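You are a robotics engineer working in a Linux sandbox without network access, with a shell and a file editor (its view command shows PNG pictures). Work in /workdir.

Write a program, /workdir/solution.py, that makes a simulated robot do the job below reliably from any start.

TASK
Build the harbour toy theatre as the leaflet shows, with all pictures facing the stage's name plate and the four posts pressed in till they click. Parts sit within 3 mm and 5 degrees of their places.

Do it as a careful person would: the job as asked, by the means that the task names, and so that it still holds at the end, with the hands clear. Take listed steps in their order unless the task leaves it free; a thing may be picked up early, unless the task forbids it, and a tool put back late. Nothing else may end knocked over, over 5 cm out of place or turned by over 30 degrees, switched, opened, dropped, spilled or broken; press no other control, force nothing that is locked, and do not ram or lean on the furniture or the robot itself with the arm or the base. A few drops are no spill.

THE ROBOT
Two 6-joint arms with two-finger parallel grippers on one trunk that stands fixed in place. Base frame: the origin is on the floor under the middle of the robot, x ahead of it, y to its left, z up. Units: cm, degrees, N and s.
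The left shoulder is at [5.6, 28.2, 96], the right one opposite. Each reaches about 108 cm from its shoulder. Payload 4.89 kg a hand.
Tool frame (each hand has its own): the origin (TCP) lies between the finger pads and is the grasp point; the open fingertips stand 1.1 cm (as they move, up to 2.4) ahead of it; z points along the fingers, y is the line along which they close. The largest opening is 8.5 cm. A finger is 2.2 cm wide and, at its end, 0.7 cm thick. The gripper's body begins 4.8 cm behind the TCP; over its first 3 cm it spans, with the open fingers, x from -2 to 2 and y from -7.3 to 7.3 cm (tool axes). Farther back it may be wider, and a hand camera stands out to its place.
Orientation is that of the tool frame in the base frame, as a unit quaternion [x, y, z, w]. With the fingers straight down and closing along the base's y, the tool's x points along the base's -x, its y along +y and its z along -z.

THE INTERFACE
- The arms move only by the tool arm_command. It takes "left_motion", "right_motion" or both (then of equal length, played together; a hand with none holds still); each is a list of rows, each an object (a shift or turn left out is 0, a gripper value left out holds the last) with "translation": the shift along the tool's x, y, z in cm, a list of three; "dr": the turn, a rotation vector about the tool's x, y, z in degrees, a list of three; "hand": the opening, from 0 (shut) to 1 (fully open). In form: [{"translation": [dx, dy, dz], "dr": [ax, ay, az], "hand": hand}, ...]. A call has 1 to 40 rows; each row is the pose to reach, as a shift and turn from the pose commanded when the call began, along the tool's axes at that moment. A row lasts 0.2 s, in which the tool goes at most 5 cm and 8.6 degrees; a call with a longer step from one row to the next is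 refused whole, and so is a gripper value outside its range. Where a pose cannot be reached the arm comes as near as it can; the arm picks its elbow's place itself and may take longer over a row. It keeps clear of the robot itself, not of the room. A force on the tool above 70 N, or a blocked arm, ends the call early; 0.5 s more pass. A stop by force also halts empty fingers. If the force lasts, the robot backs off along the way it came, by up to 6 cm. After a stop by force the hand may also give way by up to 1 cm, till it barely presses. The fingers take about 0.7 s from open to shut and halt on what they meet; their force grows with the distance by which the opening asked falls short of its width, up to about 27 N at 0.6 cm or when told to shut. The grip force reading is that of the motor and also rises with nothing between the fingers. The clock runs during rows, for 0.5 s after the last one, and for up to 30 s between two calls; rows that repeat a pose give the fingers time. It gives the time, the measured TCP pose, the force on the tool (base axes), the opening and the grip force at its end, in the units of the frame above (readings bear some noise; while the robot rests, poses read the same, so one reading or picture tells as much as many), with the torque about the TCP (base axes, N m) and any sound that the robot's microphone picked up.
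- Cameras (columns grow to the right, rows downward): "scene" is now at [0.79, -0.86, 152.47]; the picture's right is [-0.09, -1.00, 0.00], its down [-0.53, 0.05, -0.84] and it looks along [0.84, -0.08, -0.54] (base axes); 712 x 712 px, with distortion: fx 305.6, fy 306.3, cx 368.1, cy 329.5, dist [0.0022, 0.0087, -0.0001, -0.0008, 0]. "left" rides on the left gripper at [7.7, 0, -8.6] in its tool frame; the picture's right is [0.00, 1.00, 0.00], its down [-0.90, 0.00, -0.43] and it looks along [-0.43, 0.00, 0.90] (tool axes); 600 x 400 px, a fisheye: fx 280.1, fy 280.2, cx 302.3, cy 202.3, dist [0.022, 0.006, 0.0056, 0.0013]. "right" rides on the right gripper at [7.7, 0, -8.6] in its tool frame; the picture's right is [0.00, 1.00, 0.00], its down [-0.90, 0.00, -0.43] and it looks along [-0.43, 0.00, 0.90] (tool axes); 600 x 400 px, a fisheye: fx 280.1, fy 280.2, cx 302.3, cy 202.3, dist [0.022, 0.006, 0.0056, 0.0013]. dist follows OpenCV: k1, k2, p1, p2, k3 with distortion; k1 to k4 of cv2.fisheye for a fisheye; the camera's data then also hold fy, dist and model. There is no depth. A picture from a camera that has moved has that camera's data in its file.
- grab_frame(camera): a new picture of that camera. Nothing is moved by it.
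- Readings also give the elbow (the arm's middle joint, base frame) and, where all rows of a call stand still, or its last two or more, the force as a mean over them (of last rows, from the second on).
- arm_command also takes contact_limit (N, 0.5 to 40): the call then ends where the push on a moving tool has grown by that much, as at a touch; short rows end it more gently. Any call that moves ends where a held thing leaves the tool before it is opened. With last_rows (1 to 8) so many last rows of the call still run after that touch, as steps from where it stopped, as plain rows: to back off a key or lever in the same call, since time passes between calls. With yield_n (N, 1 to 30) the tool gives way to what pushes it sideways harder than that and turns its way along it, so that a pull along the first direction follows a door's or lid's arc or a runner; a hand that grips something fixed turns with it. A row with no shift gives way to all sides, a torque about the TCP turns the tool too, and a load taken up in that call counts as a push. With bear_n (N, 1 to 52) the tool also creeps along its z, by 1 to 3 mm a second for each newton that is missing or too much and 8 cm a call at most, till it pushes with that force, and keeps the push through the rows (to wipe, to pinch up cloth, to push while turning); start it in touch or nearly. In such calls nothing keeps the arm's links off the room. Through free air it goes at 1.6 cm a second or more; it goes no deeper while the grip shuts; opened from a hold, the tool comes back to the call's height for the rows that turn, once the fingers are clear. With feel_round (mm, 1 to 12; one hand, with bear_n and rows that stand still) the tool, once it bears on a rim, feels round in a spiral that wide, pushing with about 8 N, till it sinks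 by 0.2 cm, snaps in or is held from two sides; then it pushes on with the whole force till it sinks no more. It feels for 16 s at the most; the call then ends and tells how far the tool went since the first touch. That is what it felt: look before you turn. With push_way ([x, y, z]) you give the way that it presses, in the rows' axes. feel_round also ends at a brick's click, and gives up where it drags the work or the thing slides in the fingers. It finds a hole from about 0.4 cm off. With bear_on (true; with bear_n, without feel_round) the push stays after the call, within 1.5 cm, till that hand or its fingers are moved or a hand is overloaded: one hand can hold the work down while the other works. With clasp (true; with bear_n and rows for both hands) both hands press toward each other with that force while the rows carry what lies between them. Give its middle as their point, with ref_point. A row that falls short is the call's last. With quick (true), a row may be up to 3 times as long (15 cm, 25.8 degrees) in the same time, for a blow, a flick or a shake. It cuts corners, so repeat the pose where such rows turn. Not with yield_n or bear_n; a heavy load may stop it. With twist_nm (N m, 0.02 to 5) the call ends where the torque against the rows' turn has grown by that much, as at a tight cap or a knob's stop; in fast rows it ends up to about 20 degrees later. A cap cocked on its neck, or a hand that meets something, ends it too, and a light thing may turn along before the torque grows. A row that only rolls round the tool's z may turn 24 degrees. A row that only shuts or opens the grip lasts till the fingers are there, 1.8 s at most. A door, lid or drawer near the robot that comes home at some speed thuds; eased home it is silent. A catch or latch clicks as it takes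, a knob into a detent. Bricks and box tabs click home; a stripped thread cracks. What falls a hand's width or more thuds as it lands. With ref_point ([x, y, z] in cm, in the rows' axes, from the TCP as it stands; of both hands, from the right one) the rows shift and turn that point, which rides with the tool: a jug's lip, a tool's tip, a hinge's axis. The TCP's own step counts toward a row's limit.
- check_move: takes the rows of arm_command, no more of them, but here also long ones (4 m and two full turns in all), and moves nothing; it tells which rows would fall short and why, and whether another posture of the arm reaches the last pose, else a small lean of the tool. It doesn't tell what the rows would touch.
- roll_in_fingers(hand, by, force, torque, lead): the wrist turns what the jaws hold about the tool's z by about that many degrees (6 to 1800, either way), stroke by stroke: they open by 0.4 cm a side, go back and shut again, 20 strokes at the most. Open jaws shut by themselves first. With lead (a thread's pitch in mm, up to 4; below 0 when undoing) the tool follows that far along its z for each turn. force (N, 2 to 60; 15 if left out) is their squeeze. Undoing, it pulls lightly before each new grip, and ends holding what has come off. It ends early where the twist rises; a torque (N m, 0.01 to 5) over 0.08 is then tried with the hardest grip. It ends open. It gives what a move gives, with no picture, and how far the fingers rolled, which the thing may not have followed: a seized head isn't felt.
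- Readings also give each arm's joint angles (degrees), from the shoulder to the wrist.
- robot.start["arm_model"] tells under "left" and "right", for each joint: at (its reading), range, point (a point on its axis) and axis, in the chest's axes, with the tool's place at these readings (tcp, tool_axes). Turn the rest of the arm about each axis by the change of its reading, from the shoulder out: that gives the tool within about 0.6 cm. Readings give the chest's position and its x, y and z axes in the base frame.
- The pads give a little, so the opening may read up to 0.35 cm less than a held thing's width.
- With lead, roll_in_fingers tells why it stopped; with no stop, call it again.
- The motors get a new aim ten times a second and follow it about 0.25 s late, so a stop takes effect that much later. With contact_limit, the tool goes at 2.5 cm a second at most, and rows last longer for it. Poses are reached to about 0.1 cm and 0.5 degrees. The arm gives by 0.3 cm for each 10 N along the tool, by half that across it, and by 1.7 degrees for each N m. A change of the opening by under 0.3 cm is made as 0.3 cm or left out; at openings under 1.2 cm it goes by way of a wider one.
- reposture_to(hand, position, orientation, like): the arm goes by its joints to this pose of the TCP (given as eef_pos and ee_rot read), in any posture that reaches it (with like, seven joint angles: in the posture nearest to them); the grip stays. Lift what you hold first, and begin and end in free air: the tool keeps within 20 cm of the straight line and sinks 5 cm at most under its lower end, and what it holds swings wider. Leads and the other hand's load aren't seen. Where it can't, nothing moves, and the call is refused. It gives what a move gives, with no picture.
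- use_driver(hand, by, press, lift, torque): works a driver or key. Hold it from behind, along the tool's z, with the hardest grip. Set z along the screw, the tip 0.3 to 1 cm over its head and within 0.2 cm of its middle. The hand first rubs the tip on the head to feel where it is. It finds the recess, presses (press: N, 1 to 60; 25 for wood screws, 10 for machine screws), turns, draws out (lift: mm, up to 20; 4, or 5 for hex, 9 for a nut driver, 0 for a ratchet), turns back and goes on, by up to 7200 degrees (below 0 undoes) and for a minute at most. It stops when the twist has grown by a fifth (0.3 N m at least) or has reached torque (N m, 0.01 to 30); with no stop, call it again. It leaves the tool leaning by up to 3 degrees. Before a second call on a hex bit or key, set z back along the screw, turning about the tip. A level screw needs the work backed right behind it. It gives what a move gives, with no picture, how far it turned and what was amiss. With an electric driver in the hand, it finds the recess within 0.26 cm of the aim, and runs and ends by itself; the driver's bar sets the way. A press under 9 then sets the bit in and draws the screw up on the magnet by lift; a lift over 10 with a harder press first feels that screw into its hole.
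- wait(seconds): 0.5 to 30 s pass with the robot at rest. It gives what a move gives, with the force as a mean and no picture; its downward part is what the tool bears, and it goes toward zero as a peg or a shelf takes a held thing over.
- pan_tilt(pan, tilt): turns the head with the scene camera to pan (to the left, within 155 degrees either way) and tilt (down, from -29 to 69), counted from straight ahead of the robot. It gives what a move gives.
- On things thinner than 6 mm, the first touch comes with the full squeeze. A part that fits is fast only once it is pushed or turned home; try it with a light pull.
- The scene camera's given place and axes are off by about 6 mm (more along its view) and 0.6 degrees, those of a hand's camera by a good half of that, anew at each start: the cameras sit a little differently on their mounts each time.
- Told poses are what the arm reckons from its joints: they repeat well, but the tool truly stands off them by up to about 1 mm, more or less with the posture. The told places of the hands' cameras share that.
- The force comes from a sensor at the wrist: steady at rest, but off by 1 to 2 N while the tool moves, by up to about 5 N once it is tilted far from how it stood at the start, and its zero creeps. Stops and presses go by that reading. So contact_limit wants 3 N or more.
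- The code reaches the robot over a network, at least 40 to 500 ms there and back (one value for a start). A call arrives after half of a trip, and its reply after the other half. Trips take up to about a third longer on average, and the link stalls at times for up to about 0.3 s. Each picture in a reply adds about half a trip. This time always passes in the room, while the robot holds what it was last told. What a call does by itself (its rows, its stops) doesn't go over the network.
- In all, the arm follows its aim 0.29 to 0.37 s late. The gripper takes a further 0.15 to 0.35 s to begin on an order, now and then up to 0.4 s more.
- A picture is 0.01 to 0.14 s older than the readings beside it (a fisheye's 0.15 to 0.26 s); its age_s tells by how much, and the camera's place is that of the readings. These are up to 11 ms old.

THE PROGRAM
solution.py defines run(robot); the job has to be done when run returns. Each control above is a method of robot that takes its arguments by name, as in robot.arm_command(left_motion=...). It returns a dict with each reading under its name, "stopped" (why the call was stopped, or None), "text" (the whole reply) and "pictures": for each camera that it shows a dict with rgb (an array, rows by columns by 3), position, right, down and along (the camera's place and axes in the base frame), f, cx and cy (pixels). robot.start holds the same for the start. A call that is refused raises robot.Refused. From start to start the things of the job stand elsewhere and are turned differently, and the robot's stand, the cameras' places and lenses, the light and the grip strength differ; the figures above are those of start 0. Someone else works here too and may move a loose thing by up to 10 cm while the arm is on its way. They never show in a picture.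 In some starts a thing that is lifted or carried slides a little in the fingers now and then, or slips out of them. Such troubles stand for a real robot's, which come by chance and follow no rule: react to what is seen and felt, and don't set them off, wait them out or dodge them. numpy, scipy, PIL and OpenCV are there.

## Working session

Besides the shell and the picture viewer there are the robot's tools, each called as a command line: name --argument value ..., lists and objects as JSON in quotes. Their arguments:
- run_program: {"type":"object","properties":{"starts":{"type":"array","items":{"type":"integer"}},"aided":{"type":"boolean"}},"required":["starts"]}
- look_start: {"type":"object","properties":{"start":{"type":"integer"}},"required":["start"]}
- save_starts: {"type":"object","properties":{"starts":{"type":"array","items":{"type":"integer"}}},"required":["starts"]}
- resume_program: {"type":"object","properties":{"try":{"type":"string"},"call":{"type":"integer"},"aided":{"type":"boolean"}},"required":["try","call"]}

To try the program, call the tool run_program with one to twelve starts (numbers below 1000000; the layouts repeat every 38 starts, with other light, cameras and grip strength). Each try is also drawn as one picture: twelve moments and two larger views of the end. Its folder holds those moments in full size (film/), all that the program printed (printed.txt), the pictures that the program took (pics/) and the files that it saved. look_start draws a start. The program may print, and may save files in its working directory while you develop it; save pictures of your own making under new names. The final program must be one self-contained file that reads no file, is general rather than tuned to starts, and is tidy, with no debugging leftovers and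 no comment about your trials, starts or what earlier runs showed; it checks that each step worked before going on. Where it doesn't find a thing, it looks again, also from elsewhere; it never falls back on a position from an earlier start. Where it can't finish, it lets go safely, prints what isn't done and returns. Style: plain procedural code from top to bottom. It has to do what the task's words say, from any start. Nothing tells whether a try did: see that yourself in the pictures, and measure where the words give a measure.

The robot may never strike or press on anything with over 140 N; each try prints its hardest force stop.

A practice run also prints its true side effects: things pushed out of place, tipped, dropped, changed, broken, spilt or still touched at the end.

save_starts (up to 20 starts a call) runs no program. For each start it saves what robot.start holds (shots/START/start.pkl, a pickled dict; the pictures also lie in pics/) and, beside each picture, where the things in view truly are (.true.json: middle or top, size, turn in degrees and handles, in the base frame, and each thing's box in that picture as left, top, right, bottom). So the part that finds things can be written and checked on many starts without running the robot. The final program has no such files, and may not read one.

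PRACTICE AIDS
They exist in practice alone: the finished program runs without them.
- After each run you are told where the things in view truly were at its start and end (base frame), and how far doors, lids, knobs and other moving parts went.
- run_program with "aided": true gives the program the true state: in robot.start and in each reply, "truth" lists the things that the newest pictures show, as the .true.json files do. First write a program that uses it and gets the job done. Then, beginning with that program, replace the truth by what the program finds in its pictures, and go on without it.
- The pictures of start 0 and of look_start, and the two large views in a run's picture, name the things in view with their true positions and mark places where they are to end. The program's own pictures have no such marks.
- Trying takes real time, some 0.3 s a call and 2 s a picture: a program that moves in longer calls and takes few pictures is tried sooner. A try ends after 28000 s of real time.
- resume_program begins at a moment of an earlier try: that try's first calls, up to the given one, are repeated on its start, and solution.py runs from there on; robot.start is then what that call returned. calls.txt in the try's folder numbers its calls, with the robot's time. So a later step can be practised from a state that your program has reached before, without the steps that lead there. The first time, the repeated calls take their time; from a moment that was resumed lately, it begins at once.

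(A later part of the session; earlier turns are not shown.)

```bash
cd /workdir; mkdir -p dev; python3 -c "
import json,pickle
for s in range(38):
    t=json.load(open(f'shots/{s}/pics/000_scene.true.json'))['things']
    d=pickle.load(open(f'shots/{s}/start.pkl','rb'))
    print('==',s,d['left_eef_pos'],d['left_ee_rot'],d['right_eef_pos'],d['right_ee_rot'],d['head pan, tilt'],d['chest position'],len(t))
    print('   ',' | '.join(f\"{x['name'].split()[0] if 'theatre' not in x['name'] else x['name'].split()[-1]} {x['centre'][0]},{x['centre'][1]},{x['centre'][2]} {x['yaw']}\" for x in t))
"

```

```text
== 0 [65.24, 26.79, 106.99] [0.0, 1.0, 0.0, 0.0] [40.87, -61.55, 103.86] [0.0, 1.0, 0.0, 0.0] [-5.3, 32.4] [0.01, 0.01, 96.01] 16
    stage 79.5,1.3,75.0 172.0 | low 80.9,27.5,76.8 -74.0 | sailing 87.6,29.4,80.5 -74.0 | high 77.5,26.5,78.0 -74.0 | harbour 84.2,28.5,79.9 -74.0 | lighthouse 91.0,30.4,81.7 -74.0 | night 94.3,31.4,82.4 -74.0 | blue 81.9,-31.5,74.8 -91.0 | blue 86.9,-35.5,74.8 -89.0 | plain 91.9,-33.5,74.8 -90.0 | sunburst 96.9,-33.5,76.6 -90.0 | post 76.5,-24.5,83.7 -90.0 | post 76.5,-30.5,83.7 -90.0 | post 76.5,-36.5,83.7 -90.0 | post 76.5,-42.5,83.7 -90.0 | scenery 85.9,28.9,74.9 -74.0
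== 1 [51.62, 29.2, 100.61] [0.003, 1.0, 0.001, -0.001] [69.67, -28.38, 103.97] [0.0, 1.0, 0.0, 0.0] [-4.8, 43.4] [-0.0, -0.01, 96.0] 16
    stage 83.6,2.4,75.0 -175.0 | low 80.2,27.2,76.8 -84.0 | sailing 87.2,27.9,80.5 -84.0 | high 76.7,26.8,78.0 -84.0 | harbour 83.7,27.5,79.9 -84.0 | lighthouse 90.6,28.3,81.7 -84.0 | night 94.1,28.7,82.4 -84.0 | blue 81.7,-24.6,74.8 -88.0 | blue 86.9,-28.3,74.8 -86.0 | plain 91.8,-26.0,74.8 -87.0 | sunburst 96.8,-25.7,76.6 -87.0 | post 75.9,-17.9,83.7 -87.0 | post 76.3,-23.9,83.7 -87.0 | post 76.6,-29.9,83.7 -87.0 | post 77.0,-35.9,83.7 -87.0 | tray 86.4,-26.3,74.8 -87.0
== 2 [41.05, 56.99, 109.23] [0.0, 1.0, 0.0, 0.0] [67.51, -38.52, 105.11] [0.0, 1.0, -0.001, 0.0] [-11.9, 45.2] [0.01, 0.0, 95.98] 16
    stage 88.9,-11.0,75.0 32.0 | low 85.4,15.4,76.8 -87.0 | sailing 92.4,15.8,80.5 -87.0 | high 81.9,15.2,78.0 -87.0 | harbour 88.9,15.6,79.9 -87.0 | lighthouse 95.9,16.0,81.7 -87.0 | night 99.4,16.2,82.4 -87.0 | blue 87.0,-40.2,74.8 -89.0 | blue 92.2,-44.0,74.8 -87.0 | plain 97.1,-41.8,74.8 -88.0 | sunburst 102.1,-41.7,76.6 -88.0 | post 81.4,-33.4,83.7 -88.0 | post 81.6,-39.4,83.7 -88.0 | post 81.8,-45.4,83.7 -88.0 | post 82.0,-51.4,83.7 -88.0 | tray 91.7,-42.0,74.8 -88.0
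== 3 [54.22, 26.67, 110.01] [0.0, 1.0, 0.0, 0.0] [41.14, -60.9, 101.05] [-0.001, 1.0, -0.001, 0.0] [-0.8, 35.4] [-0.01, 0.01, 96.0] 15
    stage 77.8,-0.9,75.0 0.0 | low 81.0,33.6,76.8 -115.0 | sailing 87.4,30.7,80.5 -115.0 | high 77.8,35.1,78.0 -115.0 | harbour 84.2,32.2,79.9 -115.0 | lighthouse 90.5,29.2,81.7 -115.0 | night 93.7,27.7,82.4 -115.0 | blue 81.9,-26.5,74.8 -91.0 | blue 86.9,-30.5,74.8 -89.0 | plain 91.9,-28.5,74.8 -90.0 | sunburst 96.9,-28.5,76.6 -90.0 | post 76.5,-19.5,83.7 -90.0 | post 76.5,-25.5,83.7 -90.0 | post 76.5,-31.5,83.7 -90.0 | post 76.5,-37.5,83.7 -90.0
== 4 [60.75, 18.62, 109.47] [0.0, 1.0, 0.0, 0.0] [63.26, -33.82, 101.62] [0.0, 1.0, 0.0, 0.0] [-8.0, 40.8] [0.0, 0.01, 96.01] 16
    stage 82.5,-3.3,75.0 -174.0 | low 80.2,26.3,76.8 -72.0 | sailing 86.8,28.4,80.5 -72.0 | high 76.8,25.2,78.0 -72.0 | harbour 83.5,27.3,79.9 -72.0 | lighthouse 90.2,29.4,81.7 -72.0 | night 93.5,30.5,82.4 -72.0 | blue 81.9,-31.5,74.8 -91.0 | blue 86.9,-35.5,74.8 -89.0 | plain 91.9,-33.5,74.8 -90.0 | sunburst 96.9,-33.5,76.6 -90.0 | post 76.5,-24.5,83.7 -90.0 | post 76.5,-30.5,83.7 -90.0 | post 76.5,-36.5,83.7 -90.0 | post 76.5,-42.5,83.7 -90.0 | tray 86.5,-33.5,74.8 -90.0
== 5 [65.68, 38.22, 109.38] [0.0, 1.0, 0.0, 0.0] [58.48, -23.91, 104.17] [-0.001, 1.0, -0.001, -0.001] [5.6, 33.9] [0.0, -0.01, 96.0] 16
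    stage 85.1,4.8,75.0 18.0 | low 81.0,30.8,76.8 -95.0 | sailing 87.9,30.1,80.5 -95.0 | high 77.5,31.1,78.0 -95.0 | harbour 84.4,30.4,79.9 -95.0 | lighthouse 91.4,29.8,81.7 -95.0 | night 94.9,29.4,82.4 -95.0 | blue 80.8,-29.1,74.8 94.0 | blue 86.9,-25.5,74.8 -89.0 | plain 91.9,-23.5,74.8 -90.0 | sunburst 96.9,-23.5,76.6 -90.0 | post 76.5,-14.5,83.7 -90.0 | post 76.5,-20.5,83.7 -90.0 | post 76.5,-26.5,83.7 -90.0 | post 76.5,-32.5,83.7 -90.0 | tray 86.5,-23.5,74.8 -90.0
== 6 [39.79, 59.05, 99.46] [0.0, 1.0, 0.0, 0.0] [58.46, -32.09, 103.32] [-0.001, 1.0, 0.0, 0.0] [-2.7, 38.0] [-0.0, 0.02, 96.01] 16
    stage 88.0,-4.8,75.0 -18.0 | low 80.3,19.5,76.8 -90.0 | sailing 87.3,19.5,80.5 -90.0 | high 76.8,19.5,78.0 -90.0 | harbour 83.8,19.5,79.9 -90.0 | lighthouse 90.8,19.5,81.7 -90.0 | night 94.3,19.5,82.4 -90.0 | blue 81.5,-30.6,74.8 -92.0 | blue 86.8,-37.8,74.8 -85.0 | plain 91.7,-35.4,74.8 -86.0 | sunburst 96.7,-35.0,76.6 -86.0 | post 75.6,-27.6,83.7 -86.0 | post 76.1,-33.6,83.7 -86.0 | post 76.5,-39.5,83.7 -86.0 | post 77.0,-45.5,83.7 -86.0 | tray 86.3,-35.8,74.8 -86.0
== 7 [59.59, 18.85, 103.01] [0.0, 1.0, 0.0, 0.0] [38.45, -64.19, 103.98] [0.0, 1.0, 0.0, 0.0] [-9.2, 42.8] [-0.01, -0.0, 96.0] 16
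    stage 82.6,-5.9,75.0 15.0 | low 84.8,19.8,76.8 -81.0 | sailing 91.8,20.9,80.5 -81.0 | high 81.4,19.3,78.0 -81.0 | harbour 88.3,20.3,79.9 -81.0 | lighthouse 95.2,21.4,81.7 -81.0 | night 98.7,22.0,82.4 -81.0 | blue 86.9,-36.5,74.8 -91.0 | blue 91.9,-40.5,74.8 -89.0 | plain 96.9,-38.5,74.8 -90.0 | sunburst 101.9,-38.5,76.6 -90.0 | post 81.5,-29.5,83.7 -90.0 | post 81.5,-35.5,83.7 -90.0 | post 81.5,-41.5,83.7 -90.0 | post 81.5,-47.5,83.7 -90.0 | scenery 90.0,20.6,74.9 -81.0
== 8 [64.74, 25.55, 102.26] [0.0, 1.0, -0.002, 0.0] [60.27, -29.72, 108.18] [0.0, 1.0, 0.001, 0.0] [-3.9, 46.8] [0.0, 0.02, 96.0] 16
    stage 77.2,-4.3,75.0 -173.0 | low 80.8,30.3,76.8 -103.0 | sailing 87.6,28.7,80.5 -103.0 | high 77.4,31.1,78.0 -103.0 | harbour 84.2,29.5,79.9 -103.0 | lighthouse 91.0,27.9,81.7 -103.0 | night 94.4,27.1,82.4 -103.0 | blue 81.9,-31.5,74.8 -91.0 | blue 86.9,-35.5,74.8 -89.0 | plain 93.3,-32.1,74.8 -90.0 | sunburst 96.9,-33.5,76.6 -90.0 | post 76.5,-24.5,83.7 -90.0 | post 76.5,-30.5,83.7 -90.0 | post 76.5,-36.5,83.7 -90.0 | post 76.5,-42.5,83.7 -90.0 | scenery 85.9,29.1,74.9 -103.0
== 9 [50.48, 24.36, 107.34] [0.0, 1.0, 0.0, 0.0] [38.93, -62.33, 109.7] [0.001, 1.0, 0.0, 0.0] [-0.8, 29.5] [-0.01, -0.0, 95.99] 15
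    stage 93.2,-2.1,75.0 -89.0 | low 80.6,26.6,76.8 -83.0 | sailing 87.6,27.5,80.5 -83.0 | high 77.1,26.2,78.0 -83.0 | harbour 84.1,27.1,79.9 -83.0 | lighthouse 91.0,28.0,81.7 -83.0 | night 94.5,28.4,82.4 -83.0 | blue 81.3,-28.2,74.8 -77.0 | blue 86.9,-35.5,74.8 -89.0 | plain 91.9,-33.5,74.8 -90.0 | sunburst 96.9,-33.5,76.6 -90.0 | post 76.5,-24.5,83.7 -90.0 | post 76.5,-30.5,83.7 -90.0 | post 76.5,-36.5,83.7 -90.0 | post 76.5,-42.5,83.7 -90.0
== 10 [62.88, 25.57, 105.46] [0.0, 1.0, 0.0, 0.0] [40.56, -61.07, 102.23] [0.0, 1.0, 0.001, -0.001] [-3.7, 42.6] [0.0, -0.0, 96.01] 16
    stage 84.2,1.9,75.0 -163.0 | low 85.5,25.9,76.8 -77.0 | sailing 92.3,27.5,80.5 -77.0 | high 82.1,25.1,78.0 -77.0 | harbour 88.9,26.7,79.9 -77.0 | lighthouse 95.7,28.3,81.7 -77.0 | night 99.1,29.1,82.4 -77.0 | blue 86.9,-26.5,74.8 -91.0 | blue 91.9,-30.5,74.8 -89.0 | plain 96.9,-28.5,74.8 -90.0 | sunburst 101.9,-28.5,76.6 -90.0 | post 81.5,-19.5,83.7 -90.0 | post 81.5,-25.5,83.7 -90.0 | post 81.5,-31.5,83.7 -90.0 | post 81.5,-37.5,83.7 -90.0 | scenery 90.6,27.1,74.9 -77.0
== 11 [62.29, 35.51, 107.2] [0.0, 1.0, 0.001, -0.002] [70.05, -23.93, 100.92] [0.0, 1.0, 0.0, 0.0] [2.2, 30.3] [-0.01, 0.0, 96.0] 16
    stage 87.4,2.4,75.0 -94.0 | low 79.8,29.8,76.8 -79.0 | sailing 86.7,31.1,80.5 -79.0 | high 76.4,29.1,78.0 -79.0 | harbour 83.2,30.5,79.9 -79.0 | lighthouse 90.1,31.8,81.7 -79.0 | night 93.6,32.5,82.4 -79.0 | blue 82.2,-26.9,74.8 -94.0 | blue 86.8,-26.2,74.8 -94.0 | plain 92.1,-29.4,74.8 -93.0 | sunburst 97.1,-29.6,76.6 -93.0 | post 77.1,-19.7,83.7 -93.0 | post 76.9,-25.7,83.7 -93.0 | post 76.6,-31.7,83.7 -93.0 | post 76.3,-37.7,83.7 -93.0 | tray 86.7,-29.1,74.8 -93.0
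== 12 [53.04, 18.02, 107.78] [0.001, 1.0, 0.0, 0.0] [57.77, -31.34, 103.33] [0.0, 1.0, 0.0, 0.0] [1.0, 50.7] [-0.0, 0.0, 96.01] 16
    stage 78.8,-1.0,75.0 138.0 | low 80.7,26.2,76.8 -87.0 | sailing 87.7,26.5,80.5 -87.0 | high 77.2,26.1,78.0 -87.0 | harbour 84.2,26.4,79.9 -87.0 | lighthouse 91.2,26.7,81.7 -87.0 | night 94.7,26.8,82.4 -87.0 | blue 81.9,-31.5,74.8 -91.0 | blue 86.9,-35.5,74.8 -89.0 | plain 91.9,-33.5,74.8 -90.0 | sunburst 96.9,-33.5,76.6 -90.0 | post 76.5,-24.5,83.7 -90.0 | post 76.5,-30.5,83.7 -90.0 | post 76.5,-36.5,83.7 -90.0 | post 76.5,-42.5,83.7 -90.0 | tray 86.5,-33.5,74.8 -90.0
== 13 [40.38, 58.07, 103.75] [0.0, 1.0, 0.0, 0.0] [66.67, -37.75, 100.64] [0.0, 1.0, -0.001, 0.0] [-10.2, 43.6] [0.01, 0.01, 95.99] 16
    stage 84.2,-8.2,75.0 -30.0 | low 80.6,19.9,76.8 -97.0 | sailing 87.5,19.1,80.5 -97.0 | high 77.1,20.3,78.0 -97.0 | harbour 84.0,19.5,79.9 -97.0 | lighthouse 91.0,18.7,81.7 -97.0 | night 94.5,18.3,82.4 -97.0 | blue 81.8,-37.1,74.8 -92.0 | blue 86.8,-41.2,74.8 -90.0 | plain 91.8,-39.3,74.8 -91.0 | sunburst 96.8,-39.4,76.6 -91.0 | post 76.6,-30.0,83.7 -91.0 | post 76.5,-36.0,83.7 -91.0 | post 76.3,-42.0,83.7 -91.0 | post 76.2,-48.0,83.7 -91.0 | tray 86.4,-39.2,74.8 -91.0
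== 14 [65.04, 22.47, 103.44] [0.0, 1.0, 0.0, 0.0] [65.07, -29.49, 107.18] [0.0, 1.0, 0.0, 0.0] [-8.8, 42.2] [-0.0, 0.0, 96.0] 16
    stage 86.7,-7.3,75.0 -148.0 | low 79.9,21.3,76.8 -90.0 | sailing 86.9,21.4,80.5 -90.0 | high 76.4,21.3,78.0 -90.0 | harbour 83.4,21.4,79.9 -90.0 | lighthouse 90.4,21.4,81.7 -90.0 | night 93.9,21.4,82.4 -90.0 | blue 81.9,-36.5,74.8 -91.0 | blue 86.9,-40.5,74.8 -89.0 | plain 91.9,-38.5,74.8 -90.0 | sunburst 96.9,-38.5,76.6 -90.0 | post 76.5,-29.5,83.7 -90.0 | post 76.5,-35.5,83.7 -90.0 | post 76.5,-41.5,83.7 -90.0 | post 76.5,-47.5,83.7 -90.0 | scenery 85.2,21.4,74.9 -90.0
== 15 [59.47, 25.49, 101.09] [0.0, 1.0, 0.0, 0.0] [38.35, -62.7, 108.73] [0.0, 1.0, 0.0, 0.0] [-0.2, 44.1] [-0.02, -0.0, 96.0] 16
    stage 85.5,-4.7,75.0 -180.0 | low 85.2,26.5,76.8 -86.0 | sailing 92.2,27.0,80.5 -86.0 | high 81.8,26.3,78.0 -86.0 | harbour 88.7,26.8,79.9 -86.0 | lighthouse 95.7,27.2,81.7 -86.0 | night 99.2,27.4,82.4 -86.0 | blue 85.7,-33.1,74.8 87.0 | blue 92.1,-28.5,74.8 91.0 | plain 97.0,-33.3,74.8 -88.0 | sunburst 102.0,-33.1,76.6 -88.0 | post 81.3,-24.7,83.7 -88.0 | post 81.5,-30.7,83.7 -88.0 | post 81.7,-36.7,83.7 -88.0 | post 81.8,-42.7,83.7 -88.0 | scenery 90.5,26.9,74.9 -86.0
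== 16 [64.04, 17.99, 100.27] [0.0, 1.0, 0.0, 0.0] [57.7, -28.37, 107.39] [0.0, 1.0, 0.0, 0.0] [-0.7, 42.4] [0.0, -0.01, 96.0] 16
    stage 79.6,-2.2,75.0 30.0 | low 80.7,25.3,76.8 -97.0 | sailing 87.6,24.4,80.5 -97.0 | high 77.2,25.7,78.0 -97.0 | harbour 84.1,24.8,79.9 -97.0 | lighthouse 91.1,23.9,81.7 -97.0 | night 94.6,23.5,82.4 -97.0 | blue 81.9,-30.4,74.8 -94.0 | blue 86.7,-34.6,74.8 -92.0 | plain 91.7,-32.9,74.8 -93.0 | sunburst 96.7,-33.2,76.6 -93.0 | post 76.8,-23.1,83.7 -93.0 | post 76.5,-29.1,83.7 -93.0 | post 76.2,-35.1,83.7 -93.0 | post 75.9,-41.1,83.7 -93.0 | scenery 85.9,24.6,74.9 -97.0
== 17 [54.61, 24.59, 103.7] [0.0, 1.0, 0.0, 0.0] [60.17, -30.24, 105.66] [-0.002, 1.0, -0.001, 0.0] [-2.0, 42.3] [0.01, 0.02, 96.01] 16
    stage 80.3,4.5,75.0 171.0 | low 79.5,31.2,76.8 -86.0 | sailing 86.5,31.6,80.5 -86.0 | high 76.0,30.9,78.0 -86.0 | harbour 83.0,31.4,79.9 -86.0 | lighthouse 90.0,31.9,81.7 -86.0 | night 93.5,32.1,82.4 -86.0 | blue 81.8,-26.9,74.8 -94.0 | blue 86.6,-31.2,74.8 -92.0 | plain 91.7,-29.4,74.8 -93.0 | sunburst 96.7,-29.7,76.6 -93.0 | post 76.7,-19.7,83.7 -93.0 | post 76.5,-25.7,83.7 -93.0 | post 76.2,-31.7,83.7 -93.0 | post 75.9,-37.7,83.7 -93.0 | tray 86.3,-29.2,74.8 -93.0
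== 18 [62.6, 27.24, 104.68] [-0.001, 1.0, 0.0, 0.001] [64.8, -37.49, 109.79] [0.0, 1.0, -0.001, 0.0] [-8.8, 50.3] [-0.02, -0.01, 96.0] 16
    stage 82.8,-2.0,75.0 4.0 | low 80.1,24.8,76.8 -88.0 | sailing 87.1,25.1,80.5 -88.0 | high 76.6,24.7,78.0 -88.0 | harbour 83.6,24.9,79.9 -88.0 | lighthouse 90.6,25.2,81.7 -88.0 | night 94.1,25.3,82.4 -88.0 | blue 81.9,-39.1,74.8 92.0 | blue 86.9,-35.5,74.8 -89.0 | plain 91.9,-33.5,74.8 -90.0 | sunburst 96.9,-33.5,76.6 -90.0 | post 76.5,-24.5,83.7 -90.0 | post 76.5,-30.5,83.7 -90.0 | post 76.5,-36.5,83.7 -90.0 | post 76.5,-42.5,83.7 -90.0 | scenery 85.3,25.0,74.9 -88.0
== 19 [38.92, 61.37, 100.54] [0.0, 1.0, 0.0, 0.0] [69.9, -31.23, 105.13] [0.0, 1.0, -0.001, 0.001] [0.8, 37.1] [-0.01, -0.0, 96.0] 16
    stage 82.4,4.0,75.0 180.0 | low 79.9,27.2,76.8 -94.0 | sailing 86.9,26.7,80.5 -94.0 | high 76.4,27.5,78.0 -94.0 | harbour 83.4,26.9,79.9 -94.0 | lighthouse 90.4,26.4,81.7 -94.0 | night 93.9,26.1,82.4 -94.0 | blue 81.9,-31.5,74.8 -91.0 | blue 86.9,-35.5,74.8 -89.0 | plain 91.9,-33.5,74.8 -90.0 | sunburst 96.9,-33.5,76.6 -90.0 | post 76.5,-24.5,83.7 -90.0 | post 76.5,-30.5,83.7 -90.0 | post 76.5,-36.5,83.7 -90.0 | post 76.5,-42.5,83.7 -90.0 | tray 86.5,-33.5,74.8 -90.0
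== 20 [57.16, 27.77, 103.46] [0.0, 1.0, 0.0, 0.001] [53.87, -26.29, 102.72] [0.0, 1.0, 0.0, 0.0] [-5.1, 49.5] [-0.0, -0.0, 96.0] 16
    stage 85.8,3.3,75.0 -174.0 | low 84.9,28.6,76.8 -90.0 | sailing 91.9,28.6,80.5 -90.0 | high 81.4,28.6,78.0 -90.0 | harbour 88.4,28.6,79.9 -90.0 | lighthouse 95.4,28.6,81.7 -90.0 | night 98.9,28.6,82.4 -90.0 | blue 87.0,-29.5,74.8 -99.0 | blue 91.4,-34.2,74.8 -97.0 | plain 96.6,-32.9,74.8 -98.0 | sunburst 101.6,-33.5,76.6 -98.0 | post 82.6,-21.8,83.7 -98.0 | post 81.8,-27.8,83.7 -98.0 | post 80.9,-33.7,83.7 -98.0 | post 80.1,-39.7,83.7 -98.0 | scenery 90.1,28.6,74.9 -90.0
== 21 [58.92, 26.21, 100.12] [0.0, 1.0, 0.0, 0.0] [68.2, -27.51, 102.27] [0.0, 1.0, 0.0, 0.0] [-5.6, 45.3] [0.0, -0.0, 96.01] 16
    stage 82.9,-2.9,75.0 -175.0 | low 80.2,20.3,76.8 -85.0 | sailing 87.2,20.9,80.5 -85.0 | high 76.7,19.9,78.0 -85.0 | harbour 83.7,20.6,79.9 -85.0 | lighthouse 90.7,21.2,81.7 -85.0 | night 94.2,21.5,82.4 -85.0 | blue 81.6,-29.6,74.8 -89.0 | blue 88.1,-35.3,74.8 93.0 | plain 91.6,-31.3,74.8 -88.0 | sunburst 96.6,-31.1,76.6 -88.0 | post 76.0,-22.7,83.7 -88.0 | post 76.2,-28.7,83.7 -88.0 | post 76.3,-34.7,83.7 -88.0 | post 76.5,-40.7,83.7 -88.0 | tray 86.2,-31.4,74.8 -88.0
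== 22 [69.58, 28.53, 100.84] [0.0, 1.0, 0.0, 0.0] [39.3, -62.83, 103.63] [0.0, 1.0, 0.0, 0.0] [-3.2, 41.6] [0.01, 0.01, 96.01] 16
    stage 80.9,-4.6,75.0 14.0 | low 80.8,24.6,76.8 -81.0 | sailing 87.7,25.8,80.5 -81.0 | high 77.4,24.1,78.0 -81.0 | harbour 84.3,25.2,79.9 -81.0 | lighthouse 91.2,26.3,81.7 -81.0 | night 94.6,26.9,82.4 -81.0 | blue 81.9,-31.5,74.8 -91.0 | blue 86.9,-35.5,74.8 -89.0 | plain 91.9,-33.5,74.8 -90.0 | sunburst 96.9,-33.5,76.6 -90.0 | post 76.5,-24.5,83.7 -90.0 | post 76.5,-30.5,83.7 -90.0 | post 76.5,-36.5,83.7 -90.0 | post 76.5,-42.5,83.7 -90.0 | scenery 86.0,25.5,74.9 -81.0
== 23 [56.96, 23.95, 100.1] [0.0, 1.0, 0.0, 0.0] [58.99, -23.52, 109.4] [0.0, 1.0, 0.0, 0.0] [-6.1, 44.7] [0.02, -0.0, 96.02] 16
    stage 87.0,-2.4,75.0 -9.0 | low 80.8,24.5,76.8 -112.0 | sailing 87.2,21.8,80.5 -112.0 | high 77.5,25.8,78.0 -112.0 | harbour 84.0,23.2,79.9 -112.0 | lighthouse 90.5,20.5,81.7 -112.0 | night 93.7,19.2,82.4 -112.0 | blue 81.9,-31.5,74.8 -91.0 | blue 86.9,-35.5,74.8 -89.0 | plain 91.9,-33.5,74.8 -90.0 | sunburst 96.9,-33.5,76.6 -90.0 | post 76.5,-24.5,83.7 -90.0 | post 76.5,-30.5,83.7 -90.0 | post 76.5,-36.5,83.7 -90.0 | post 76.5,-42.5,83.7 -90.0 | scenery 85.6,22.5,74.9 -112.0
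== 24 [38.92, 60.76, 103.21] [-0.001, 1.0, -0.001, 0.0] [39.6, -62.28, 103.01] [0.0, 1.0, -0.001, 0.0] [-2.7, 49.6] [0.01, 0.01, 96.02] 15
    stage 91.6,-1.0,75.0 -89.0 | low 80.5,25.4,76.8 -82.0 | sailing 87.4,26.4,80.5 -82.0 | high 77.0,24.9,78.0 -82.0 | harbour 83.9,25.9,79.9 -82.0 | lighthouse 90.9,26.9,81.7 -82.0 | night 94.3,27.3,82.4 -82.0 | blue 79.9,-30.8,74.8 -88.0 | blue 86.9,-35.5,74.8 -89.0 | plain 91.9,-33.5,74.8 -90.0 | sunburst 96.9,-33.5,76.6 -90.0 | post 76.5,-24.5,83.7 -90.0 | post 76.5,-30.5,83.7 -90.0 | post 76.5,-36.5,83.7 -90.0 | post 76.5,-42.5,83.7 -90.0
== 25 [54.97, 25.43, 100.98] [0.0, 1.0, 0.0, 0.0] [66.98, -23.92, 101.95] [0.0, 1.0, 0.0, -0.001] [4.0, 42.5] [-0.0, 0.01, 96.0] 16
    stage 81.9,3.2,75.0 -8.0 | low 85.3,32.5,76.8 -97.0 | sailing 92.2,31.7,80.5 -97.0 | high 81.8,32.9,78.0 -97.0 | harbour 88.7,32.1,79.9 -97.0 | lighthouse 95.7,31.2,81.7 -97.0 | night 99.2,30.8,82.4 -97.0 | blue 86.8,-26.8,74.8 -96.0 | blue 91.4,-31.2,74.8 -94.0 | plain 96.6,-29.6,74.8 -95.0 | sunburst 101.6,-30.1,76.6 -95.0 | post 82.0,-19.4,83.7 -95.0 | post 81.5,-25.4,83.7 -95.0 | post 81.0,-31.4,83.7 -95.0 | post 80.5,-37.4,83.7 -95.0 | tray 91.2,-29.2,74.8 -95.0
== 26 [64.34, 24.92, 102.35] [0.001, 1.0, 0.0, 0.0] [64.34, -23.61, 108.02] [0.0, 1.0, 0.0, 0.0] [-1.9, 38.3] [-0.01, -0.01, 96.01] 16
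    stage 88.8,-1.7,75.0 2.0 | low 79.9,24.5,76.8 -75.0 | sailing 86.7,26.3,80.5 -75.0 | high 76.5,23.6,78.0 -75.0 | harbour 83.3,25.4,79.9 -75.0 | lighthouse 90.1,27.2,81.7 -75.0 | night 93.4,28.2,82.4 -75.0 | blue 81.5,-29.7,74.8 -83.0 | blue 87.0,-32.9,74.8 -81.0 | plain 91.6,-30.3,74.8 -82.0 | sunburst 96.6,-29.6,76.6 -82.0 | post 75.2,-23.5,83.7 -82.0 | post 76.0,-29.4,83.7 -82.0 | post 76.8,-35.4,83.7 -82.0 | post 77.6,-41.3,83.7 -82.0 | scenery 85.0,25.9,74.9 -75.0
== 27 [40.22, 60.33, 109.82] [0.0, 1.0, 0.0, 0.0] [38.74, -62.5, 100.58] [0.0, 1.0, -0.001, 0.0] [-6.7, 50.1] [0.0, 0.0, 96.01] 15
    stage 79.1,-1.9,75.0 10.0 | low 80.3,24.3,76.8 -78.0 | sailing 87.2,25.7,80.5 -78.0 | high 76.9,23.6,78.0 -78.0 | harbour 83.8,25.0,79.9 -78.0 | lighthouse 90.6,26.4,81.7 -78.0 | night 94.0,27.1,82.4 -78.0 | blue 81.4,-30.8,74.8 -88.0 | blue 86.6,-34.5,74.8 -86.0 | plain 91.5,-32.2,74.8 -87.0 | sunburst 96.5,-31.9,76.6 -87.0 | post 75.6,-24.2,83.7 -87.0 | post 76.0,-30.2,83.7 -87.0 | post 76.3,-36.2,83.7 -87.0 | post 76.7,-42.1,83.7 -87.0
== 28 [65.87, 30.19, 100.0] [0.0, 1.0, 0.0, 0.0] [60.84, -18.49, 110.0] [0.0, 1.0, 0.0, 0.0] [1.3, 38.6] [-0.01, 0.0, 96.0] 16
    stage 77.7,3.4,75.0 -59.0 | low 80.3,29.5,76.8 -90.0 | sailing 87.3,29.5,80.5 -90.0 | high 76.8,29.5,78.0 -90.0 | harbour 83.8,29.5,79.9 -90.0 | lighthouse 90.8,29.5,81.7 -90.0 | night 94.3,29.5,82.4 -90.0 | blue 81.9,-26.5,74.8 -91.0 | blue 86.9,-30.5,74.8 -89.0 | plain 92.2,-30.1,74.8 83.0 | sunburst 96.9,-28.5,76.6 -90.0 | post 76.5,-19.5,83.7 -90.0 | post 76.5,-25.5,83.7 -90.0 | post 76.5,-31.5,83.7 -90.0 | post 76.5,-37.5,83.7 -90.0 | scenery 85.5,29.5,74.9 -90.0
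== 29 [52.87, 18.63, 103.44] [0.0, 1.0, 0.0, 0.0] [62.27, -35.71, 100.29] [0.0, 1.0, 0.0, 0.0] [-2.4, 40.4] [-0.01, -0.0, 96.01] 16
    stage 85.8,-7.3,75.0 -90.0 | low 80.2,19.3,76.8 -83.0 | sailing 87.1,20.1,80.5 -83.0 | high 76.7,18.9,78.0 -83.0 | harbour 83.7,19.7,79.9 -83.0 | lighthouse 90.6,20.5,81.7 -83.0 | night 94.1,20.9,82.4 -83.0 | blue 82.1,-35.4,74.8 -93.0 | blue 87.0,-39.5,74.8 -91.0 | plain 92.0,-37.6,74.8 -92.0 | sunburst 97.0,-37.8,76.6 -92.0 | post 76.9,-28.2,83.7 -92.0 | post 76.7,-34.2,83.7 -92.0 | post 76.6,-40.2,83.7 -92.0 | post 76.4,-46.2,83.7 -92.0 | tray 86.6,-37.5,74.8 -92.0
== 30 [57.81, 22.16, 105.47] [-0.001, 1.0, 0.0, 0.0] [55.38, -29.63, 106.9] [0.0, 1.0, -0.001, -0.001] [1.1, 35.8] [0.01, 0.01, 96.0] 16
    stage 84.2,-1.7,75.0 -164.0 | low 80.7,21.5,76.8 -79.0 | sailing 87.6,22.9,80.5 -79.0 | high 77.3,20.9,78.0 -79.0 | harbour 84.2,22.2,79.9 -79.0 | lighthouse 91.0,23.6,81.7 -79.0 | night 94.5,24.2,82.4 -79.0 | blue 82.1,-31.9,74.8 -91.0 | blue 87.1,-35.9,74.8 -89.0 | plain 92.1,-33.9,74.8 -90.0 | sunburst 97.1,-33.9,76.6 -90.0 | post 76.8,-24.9,83.7 -90.0 | post 76.7,-30.9,83.7 -90.0 | post 76.7,-36.9,83.7 -90.0 | post 76.7,-42.9,83.7 -90.0 | scenery 85.9,22.5,74.9 -79.0
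== 31 [64.75, 27.04, 107.92] [0.0, 1.0, 0.0, 0.0] [56.48, -30.11, 103.13] [0.0, 1.0, 0.0, 0.0] [-5.4, 31.7] [0.0, 0.0, 96.02] 16
    stage 82.7,-3.5,75.0 145.0 | low 79.8,22.4,76.8 -84.0 | sailing 86.8,23.1,80.5 -84.0 | high 76.3,22.0,78.0 -84.0 | harbour 83.3,22.7,79.9 -84.0 | lighthouse 90.2,23.5,81.7 -84.0 | night 93.7,23.8,82.4 -84.0 | blue 81.9,-31.5,74.8 -91.0 | blue 86.9,-35.5,74.8 -89.0 | plain 91.9,-33.5,74.8 -90.0 | sunburst 96.9,-33.5,76.6 -90.0 | post 76.5,-24.5,83.7 -90.0 | post 76.5,-30.5,83.7 -90.0 | post 76.5,-36.5,83.7 -90.0 | post 76.5,-42.5,83.7 -90.0 | scenery 85.0,22.9,74.9 -84.0
== 32 [56.86, 22.1, 102.17] [-0.001, 1.0, 0.0, 0.0] [40.02, -62.93, 99.27] [0.0, 1.0, 0.0, 0.0] [-8.7, 43.8] [-0.02, -0.0, 96.01] 16
    stage 81.8,-3.1,75.0 -153.0 | low 80.2,23.4,76.8 -91.0 | sailing 87.2,23.3,80.5 -91.0 | high 76.7,23.4,78.0 -91.0 | harbour 83.7,23.4,79.9 -91.0 | lighthouse 90.7,23.3,81.7 -91.0 | night 94.2,23.3,82.4 -91.0 | blue 81.9,-31.5,74.8 -91.0 | blue 86.9,-35.5,74.8 -89.0 | plain 91.9,-33.5,74.8 -90.0 | sunburst 96.9,-33.5,76.6 -90.0 | post 76.5,-24.5,83.7 -90.0 | post 76.5,-30.5,83.7 -90.0 | post 76.5,-36.5,83.7 -90.0 | post 76.5,-42.5,83.7 -90.0 | scenery 85.5,23.4,74.9 -91.0
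== 33 [40.26, 58.54, 103.17] [0.0, 1.0, 0.0, 0.001] [66.26, -37.52, 109.47] [0.0, 1.0, -0.001, 0.0] [-11.8, 44.6] [-0.0, 0.01, 95.99] 16
    stage 84.1,-6.6,75.0 86.0 | low 80.2,19.8,76.8 -81.0 | sailing 87.1,20.9,80.5 -81.0 | high 76.7,19.2,78.0 -81.0 | harbour 83.6,20.4,79.9 -81.0 | lighthouse 90.5,21.5,81.7 -81.0 | night 94.0,22.1,82.4 -81.0 | blue 81.9,-36.5,74.8 -91.0 | blue 87.6,-38.6,74.8 87.0 | plain 91.9,-38.5,74.8 -90.0 | sunburst 96.9,-38.5,76.6 -90.0 | post 76.5,-29.5,83.7 -90.0 | post 76.5,-35.5,83.7 -90.0 | post 76.5,-41.5,83.7 -90.0 | post 76.5,-47.5,83.7 -90.0 | tray 86.5,-38.5,74.8 -90.0
== 34 [39.63, 60.52, 105.05] [0.0, 1.0, 0.0, 0.0] [39.82, -62.28, 103.08] [0.0, 1.0, 0.0, 0.0] [-5.1, 46.2] [0.02, -0.01, 96.0] 15
    stage 77.8,-0.3,75.0 -164.0 | low 80.6,24.0,76.8 -77.0 | sailing 87.4,25.6,80.5 -77.0 | high 77.2,23.2,78.0 -77.0 | harbour 84.0,24.8,79.9 -77.0 | lighthouse 90.9,26.3,81.7 -77.0 | night 94.3,27.1,82.4 -77.0 | blue 81.9,-31.5,74.8 -91.0 | blue 86.9,-35.5,74.8 -89.0 | plain 91.9,-33.5,74.8 -90.0 | sunburst 96.9,-33.5,76.6 -90.0 | post 76.5,-24.5,83.7 -90.0 | post 76.5,-30.5,83.7 -90.0 | post 76.5,-36.5,83.7 -90.0 | post 76.5,-42.5,83.7 -90.0
== 35 [69.75, 31.53, 100.2] [0.0, 1.0, 0.0, 0.0] [66.82, -30.36, 100.91] [0.0, 1.0, -0.001, 0.0] [-7.3, 32.8] [-0.01, -0.0, 95.99] 16
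    stage 77.0,-2.8,75.0 102.0 | low 79.8,26.8,76.8 -100.0 | sailing 86.7,25.5,80.5 -100.0 | high 76.3,27.4,78.0 -100.0 | harbour 83.2,26.2,79.9 -100.0 | lighthouse 90.1,24.9,81.7 -100.0 | night 93.5,24.3,82.4 -100.0 | blue 82.7,-34.3,74.8 -95.0 | blue 86.9,-35.5,74.8 -89.0 | plain 91.9,-33.5,74.8 -90.0 | sunburst 96.9,-33.5,76.6 -90.0 | post 76.5,-24.5,83.7 -90.0 | post 76.5,-30.5,83.7 -90.0 | post 76.5,-36.5,83.7 -90.0 | post 76.5,-42.5,83.7 -90.0 | scenery 84.9,25.8,74.9 -100.0
== 36 [60.6, 16.9, 104.1] [0.0, 1.0, 0.0, 0.001] [56.72, -32.73, 103.22] [0.0, 1.0, 0.0, 0.0] [-6.3, 37.6] [-0.0, -0.01, 95.99] 16
    stage 84.4,-0.4,75.0 149.0 | low 80.0,24.7,76.8 -87.0 | sailing 87.0,25.1,80.5 -87.0 | high 76.5,24.5,78.0 -87.0 | harbour 83.5,24.9,79.9 -87.0 | lighthouse 90.4,25.4,81.7 -87.0 | night 93.9,25.6,82.4 -87.0 | blue 81.9,-31.5,74.8 -91.0 | blue 86.9,-35.5,74.8 -89.0 | plain 91.9,-33.5,74.8 -90.0 | sunburst 96.9,-33.5,76.6 -90.0 | post 76.5,-24.5,83.7 -90.0 | post 76.5,-30.5,83.7 -90.0 | post 76.5,-36.5,83.7 -90.0 | post 76.5,-42.5,83.7 -90.0 | scenery 85.2,25.0,74.9 -87.0
== 37 [53.64, 16.34, 104.01] [0.0, 1.0, 0.0, 0.001] [65.44, -42.02, 105.73] [0.001, 1.0, 0.0, 0.0] [-5.1, 44.7] [-0.0, 0.01, 95.99] 16
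    stage 85.1,-6.0,75.0 -27.0 | low 80.0,20.1,76.8 -86.0 | sailing 87.0,20.6,80.5 -86.0 | high 76.5,19.9,78.0 -86.0 | harbour 83.5,20.3,79.9 -86.0 | lighthouse 90.5,20.8,81.7 -86.0 | night 94.0,21.0,82.4 -86.0 | blue 81.1,-32.3,74.8 90.0 | blue 86.9,-40.5,74.8 -89.0 | plain 91.9,-38.5,74.8 -90.0 | sunburst 96.9,-38.5,76.6 -90.0 | post 76.5,-29.5,83.7 -90.0 | post 76.5,-35.5,83.7 -90.0 | post 76.5,-41.5,83.7 -90.0 | post 76.5,-47.5,83.7 -90.0 | tray 86.5,-38.5,74.8 -90.0
```

```bash
cd /workdir; python3 -c "
import cv2
im=cv2.imread('shots/0/pics/000_scene.png')
c=im[260:450,200:500]
cv2.imwrite('dev/a.png',cv2.resize(c,None,fx=5,fy=5,interpolation=cv2.INTER_CUBIC))
"

```

```text
(no output)
```

View /workdir/dev/a.png

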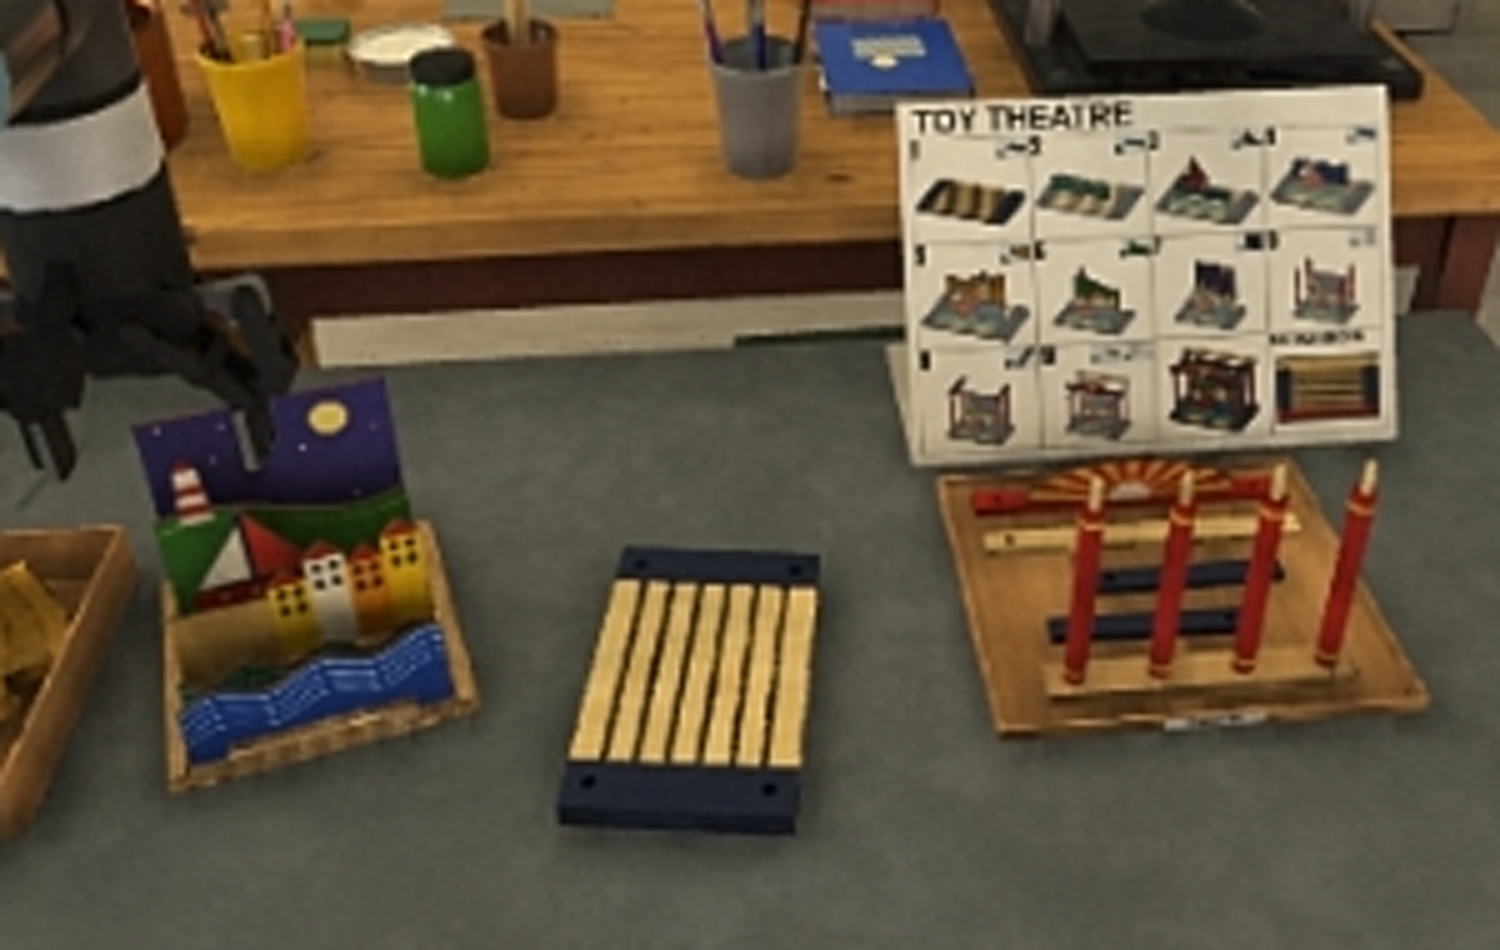

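look_start --start 9

```text
time: 0.0
left_eef_pos: [50.48, 24.36, 107.34]
left_ee_rot: [0.0, 1.0, 0.0, 0.0]
left_wrist_force: [0.0, 0.0, 0.0]
left_torque: [0.0, 0.0, 0.0]
left_width: 8.52
left_finger_force: 0.0
left_joint angles: [5.4, -3.6, 0.0, 103.7, 100.1, 90.0, 5.3]
left_elbow: [3.3, 41.6, 138.39]
right_eef_pos: [38.93, -62.33, 109.7]
right_ee_rot: [0.001, 1.0, 0.0, 0.0]
right_wrist_force: [0.0, 0.0, 0.0]
right_torque: [0.0, 0.0, 0.0]
right_width: 8.52
right_finger_force: 0.0
right_joint angles: [-52.0, -17.6, 0.0, 111.4, 93.8, 90.0, -51.9]
right_elbow: [-1.4, -31.48, 136.49]
chest position: [-0.01, -0.0, 95.99]
chest axes: [[1.0, 0.0, 0.0], [0.0, 1.0, 0.0], [0.0, 0.0, 1.0]]
head pan, tilt: [-0.8, 29.5]
pictures: runs/003_start9/pics/000_scene.png, runs/003_start9/pics/000_right.png, runs/003_start9/pics/000_left.png
```

```bash
cd /workdir; python3 -c "
import cv2,json,numpy as np
tiles=[]
for s in range(38):
    im=cv2.imread(f'shots/{s}/pics/000_scene.png')
    t=json.load(open(f'shots/{s}/pics/000_scene.true.json'))['things']
    b=t[0]['box']; cx=(b[0]+b[2])//2; cy=(b[1]+b[3])//2
    c=im[cy-120:cy+60,cx-150:cx+170].copy()
    c=cv2.resize(c,None,fx=1.5,fy=1.5,interpolation=cv2.INTER_CUBIC)
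    cv2.putText(c,f\"{s} {t[0]['yaw']}\",(5,20),0,0.6,(0,255,255),2)
    tiles.append(c)
tiles+= [tiles[0]*0]*2
for k in range(2):
    cv2.imwrite(f'dev/m{k}.png',np.vstack([np.hstack(tiles[k*20+r*4:k*20+r*4+4]) for r in range(5)]))
"

```

```text
(no output)
```

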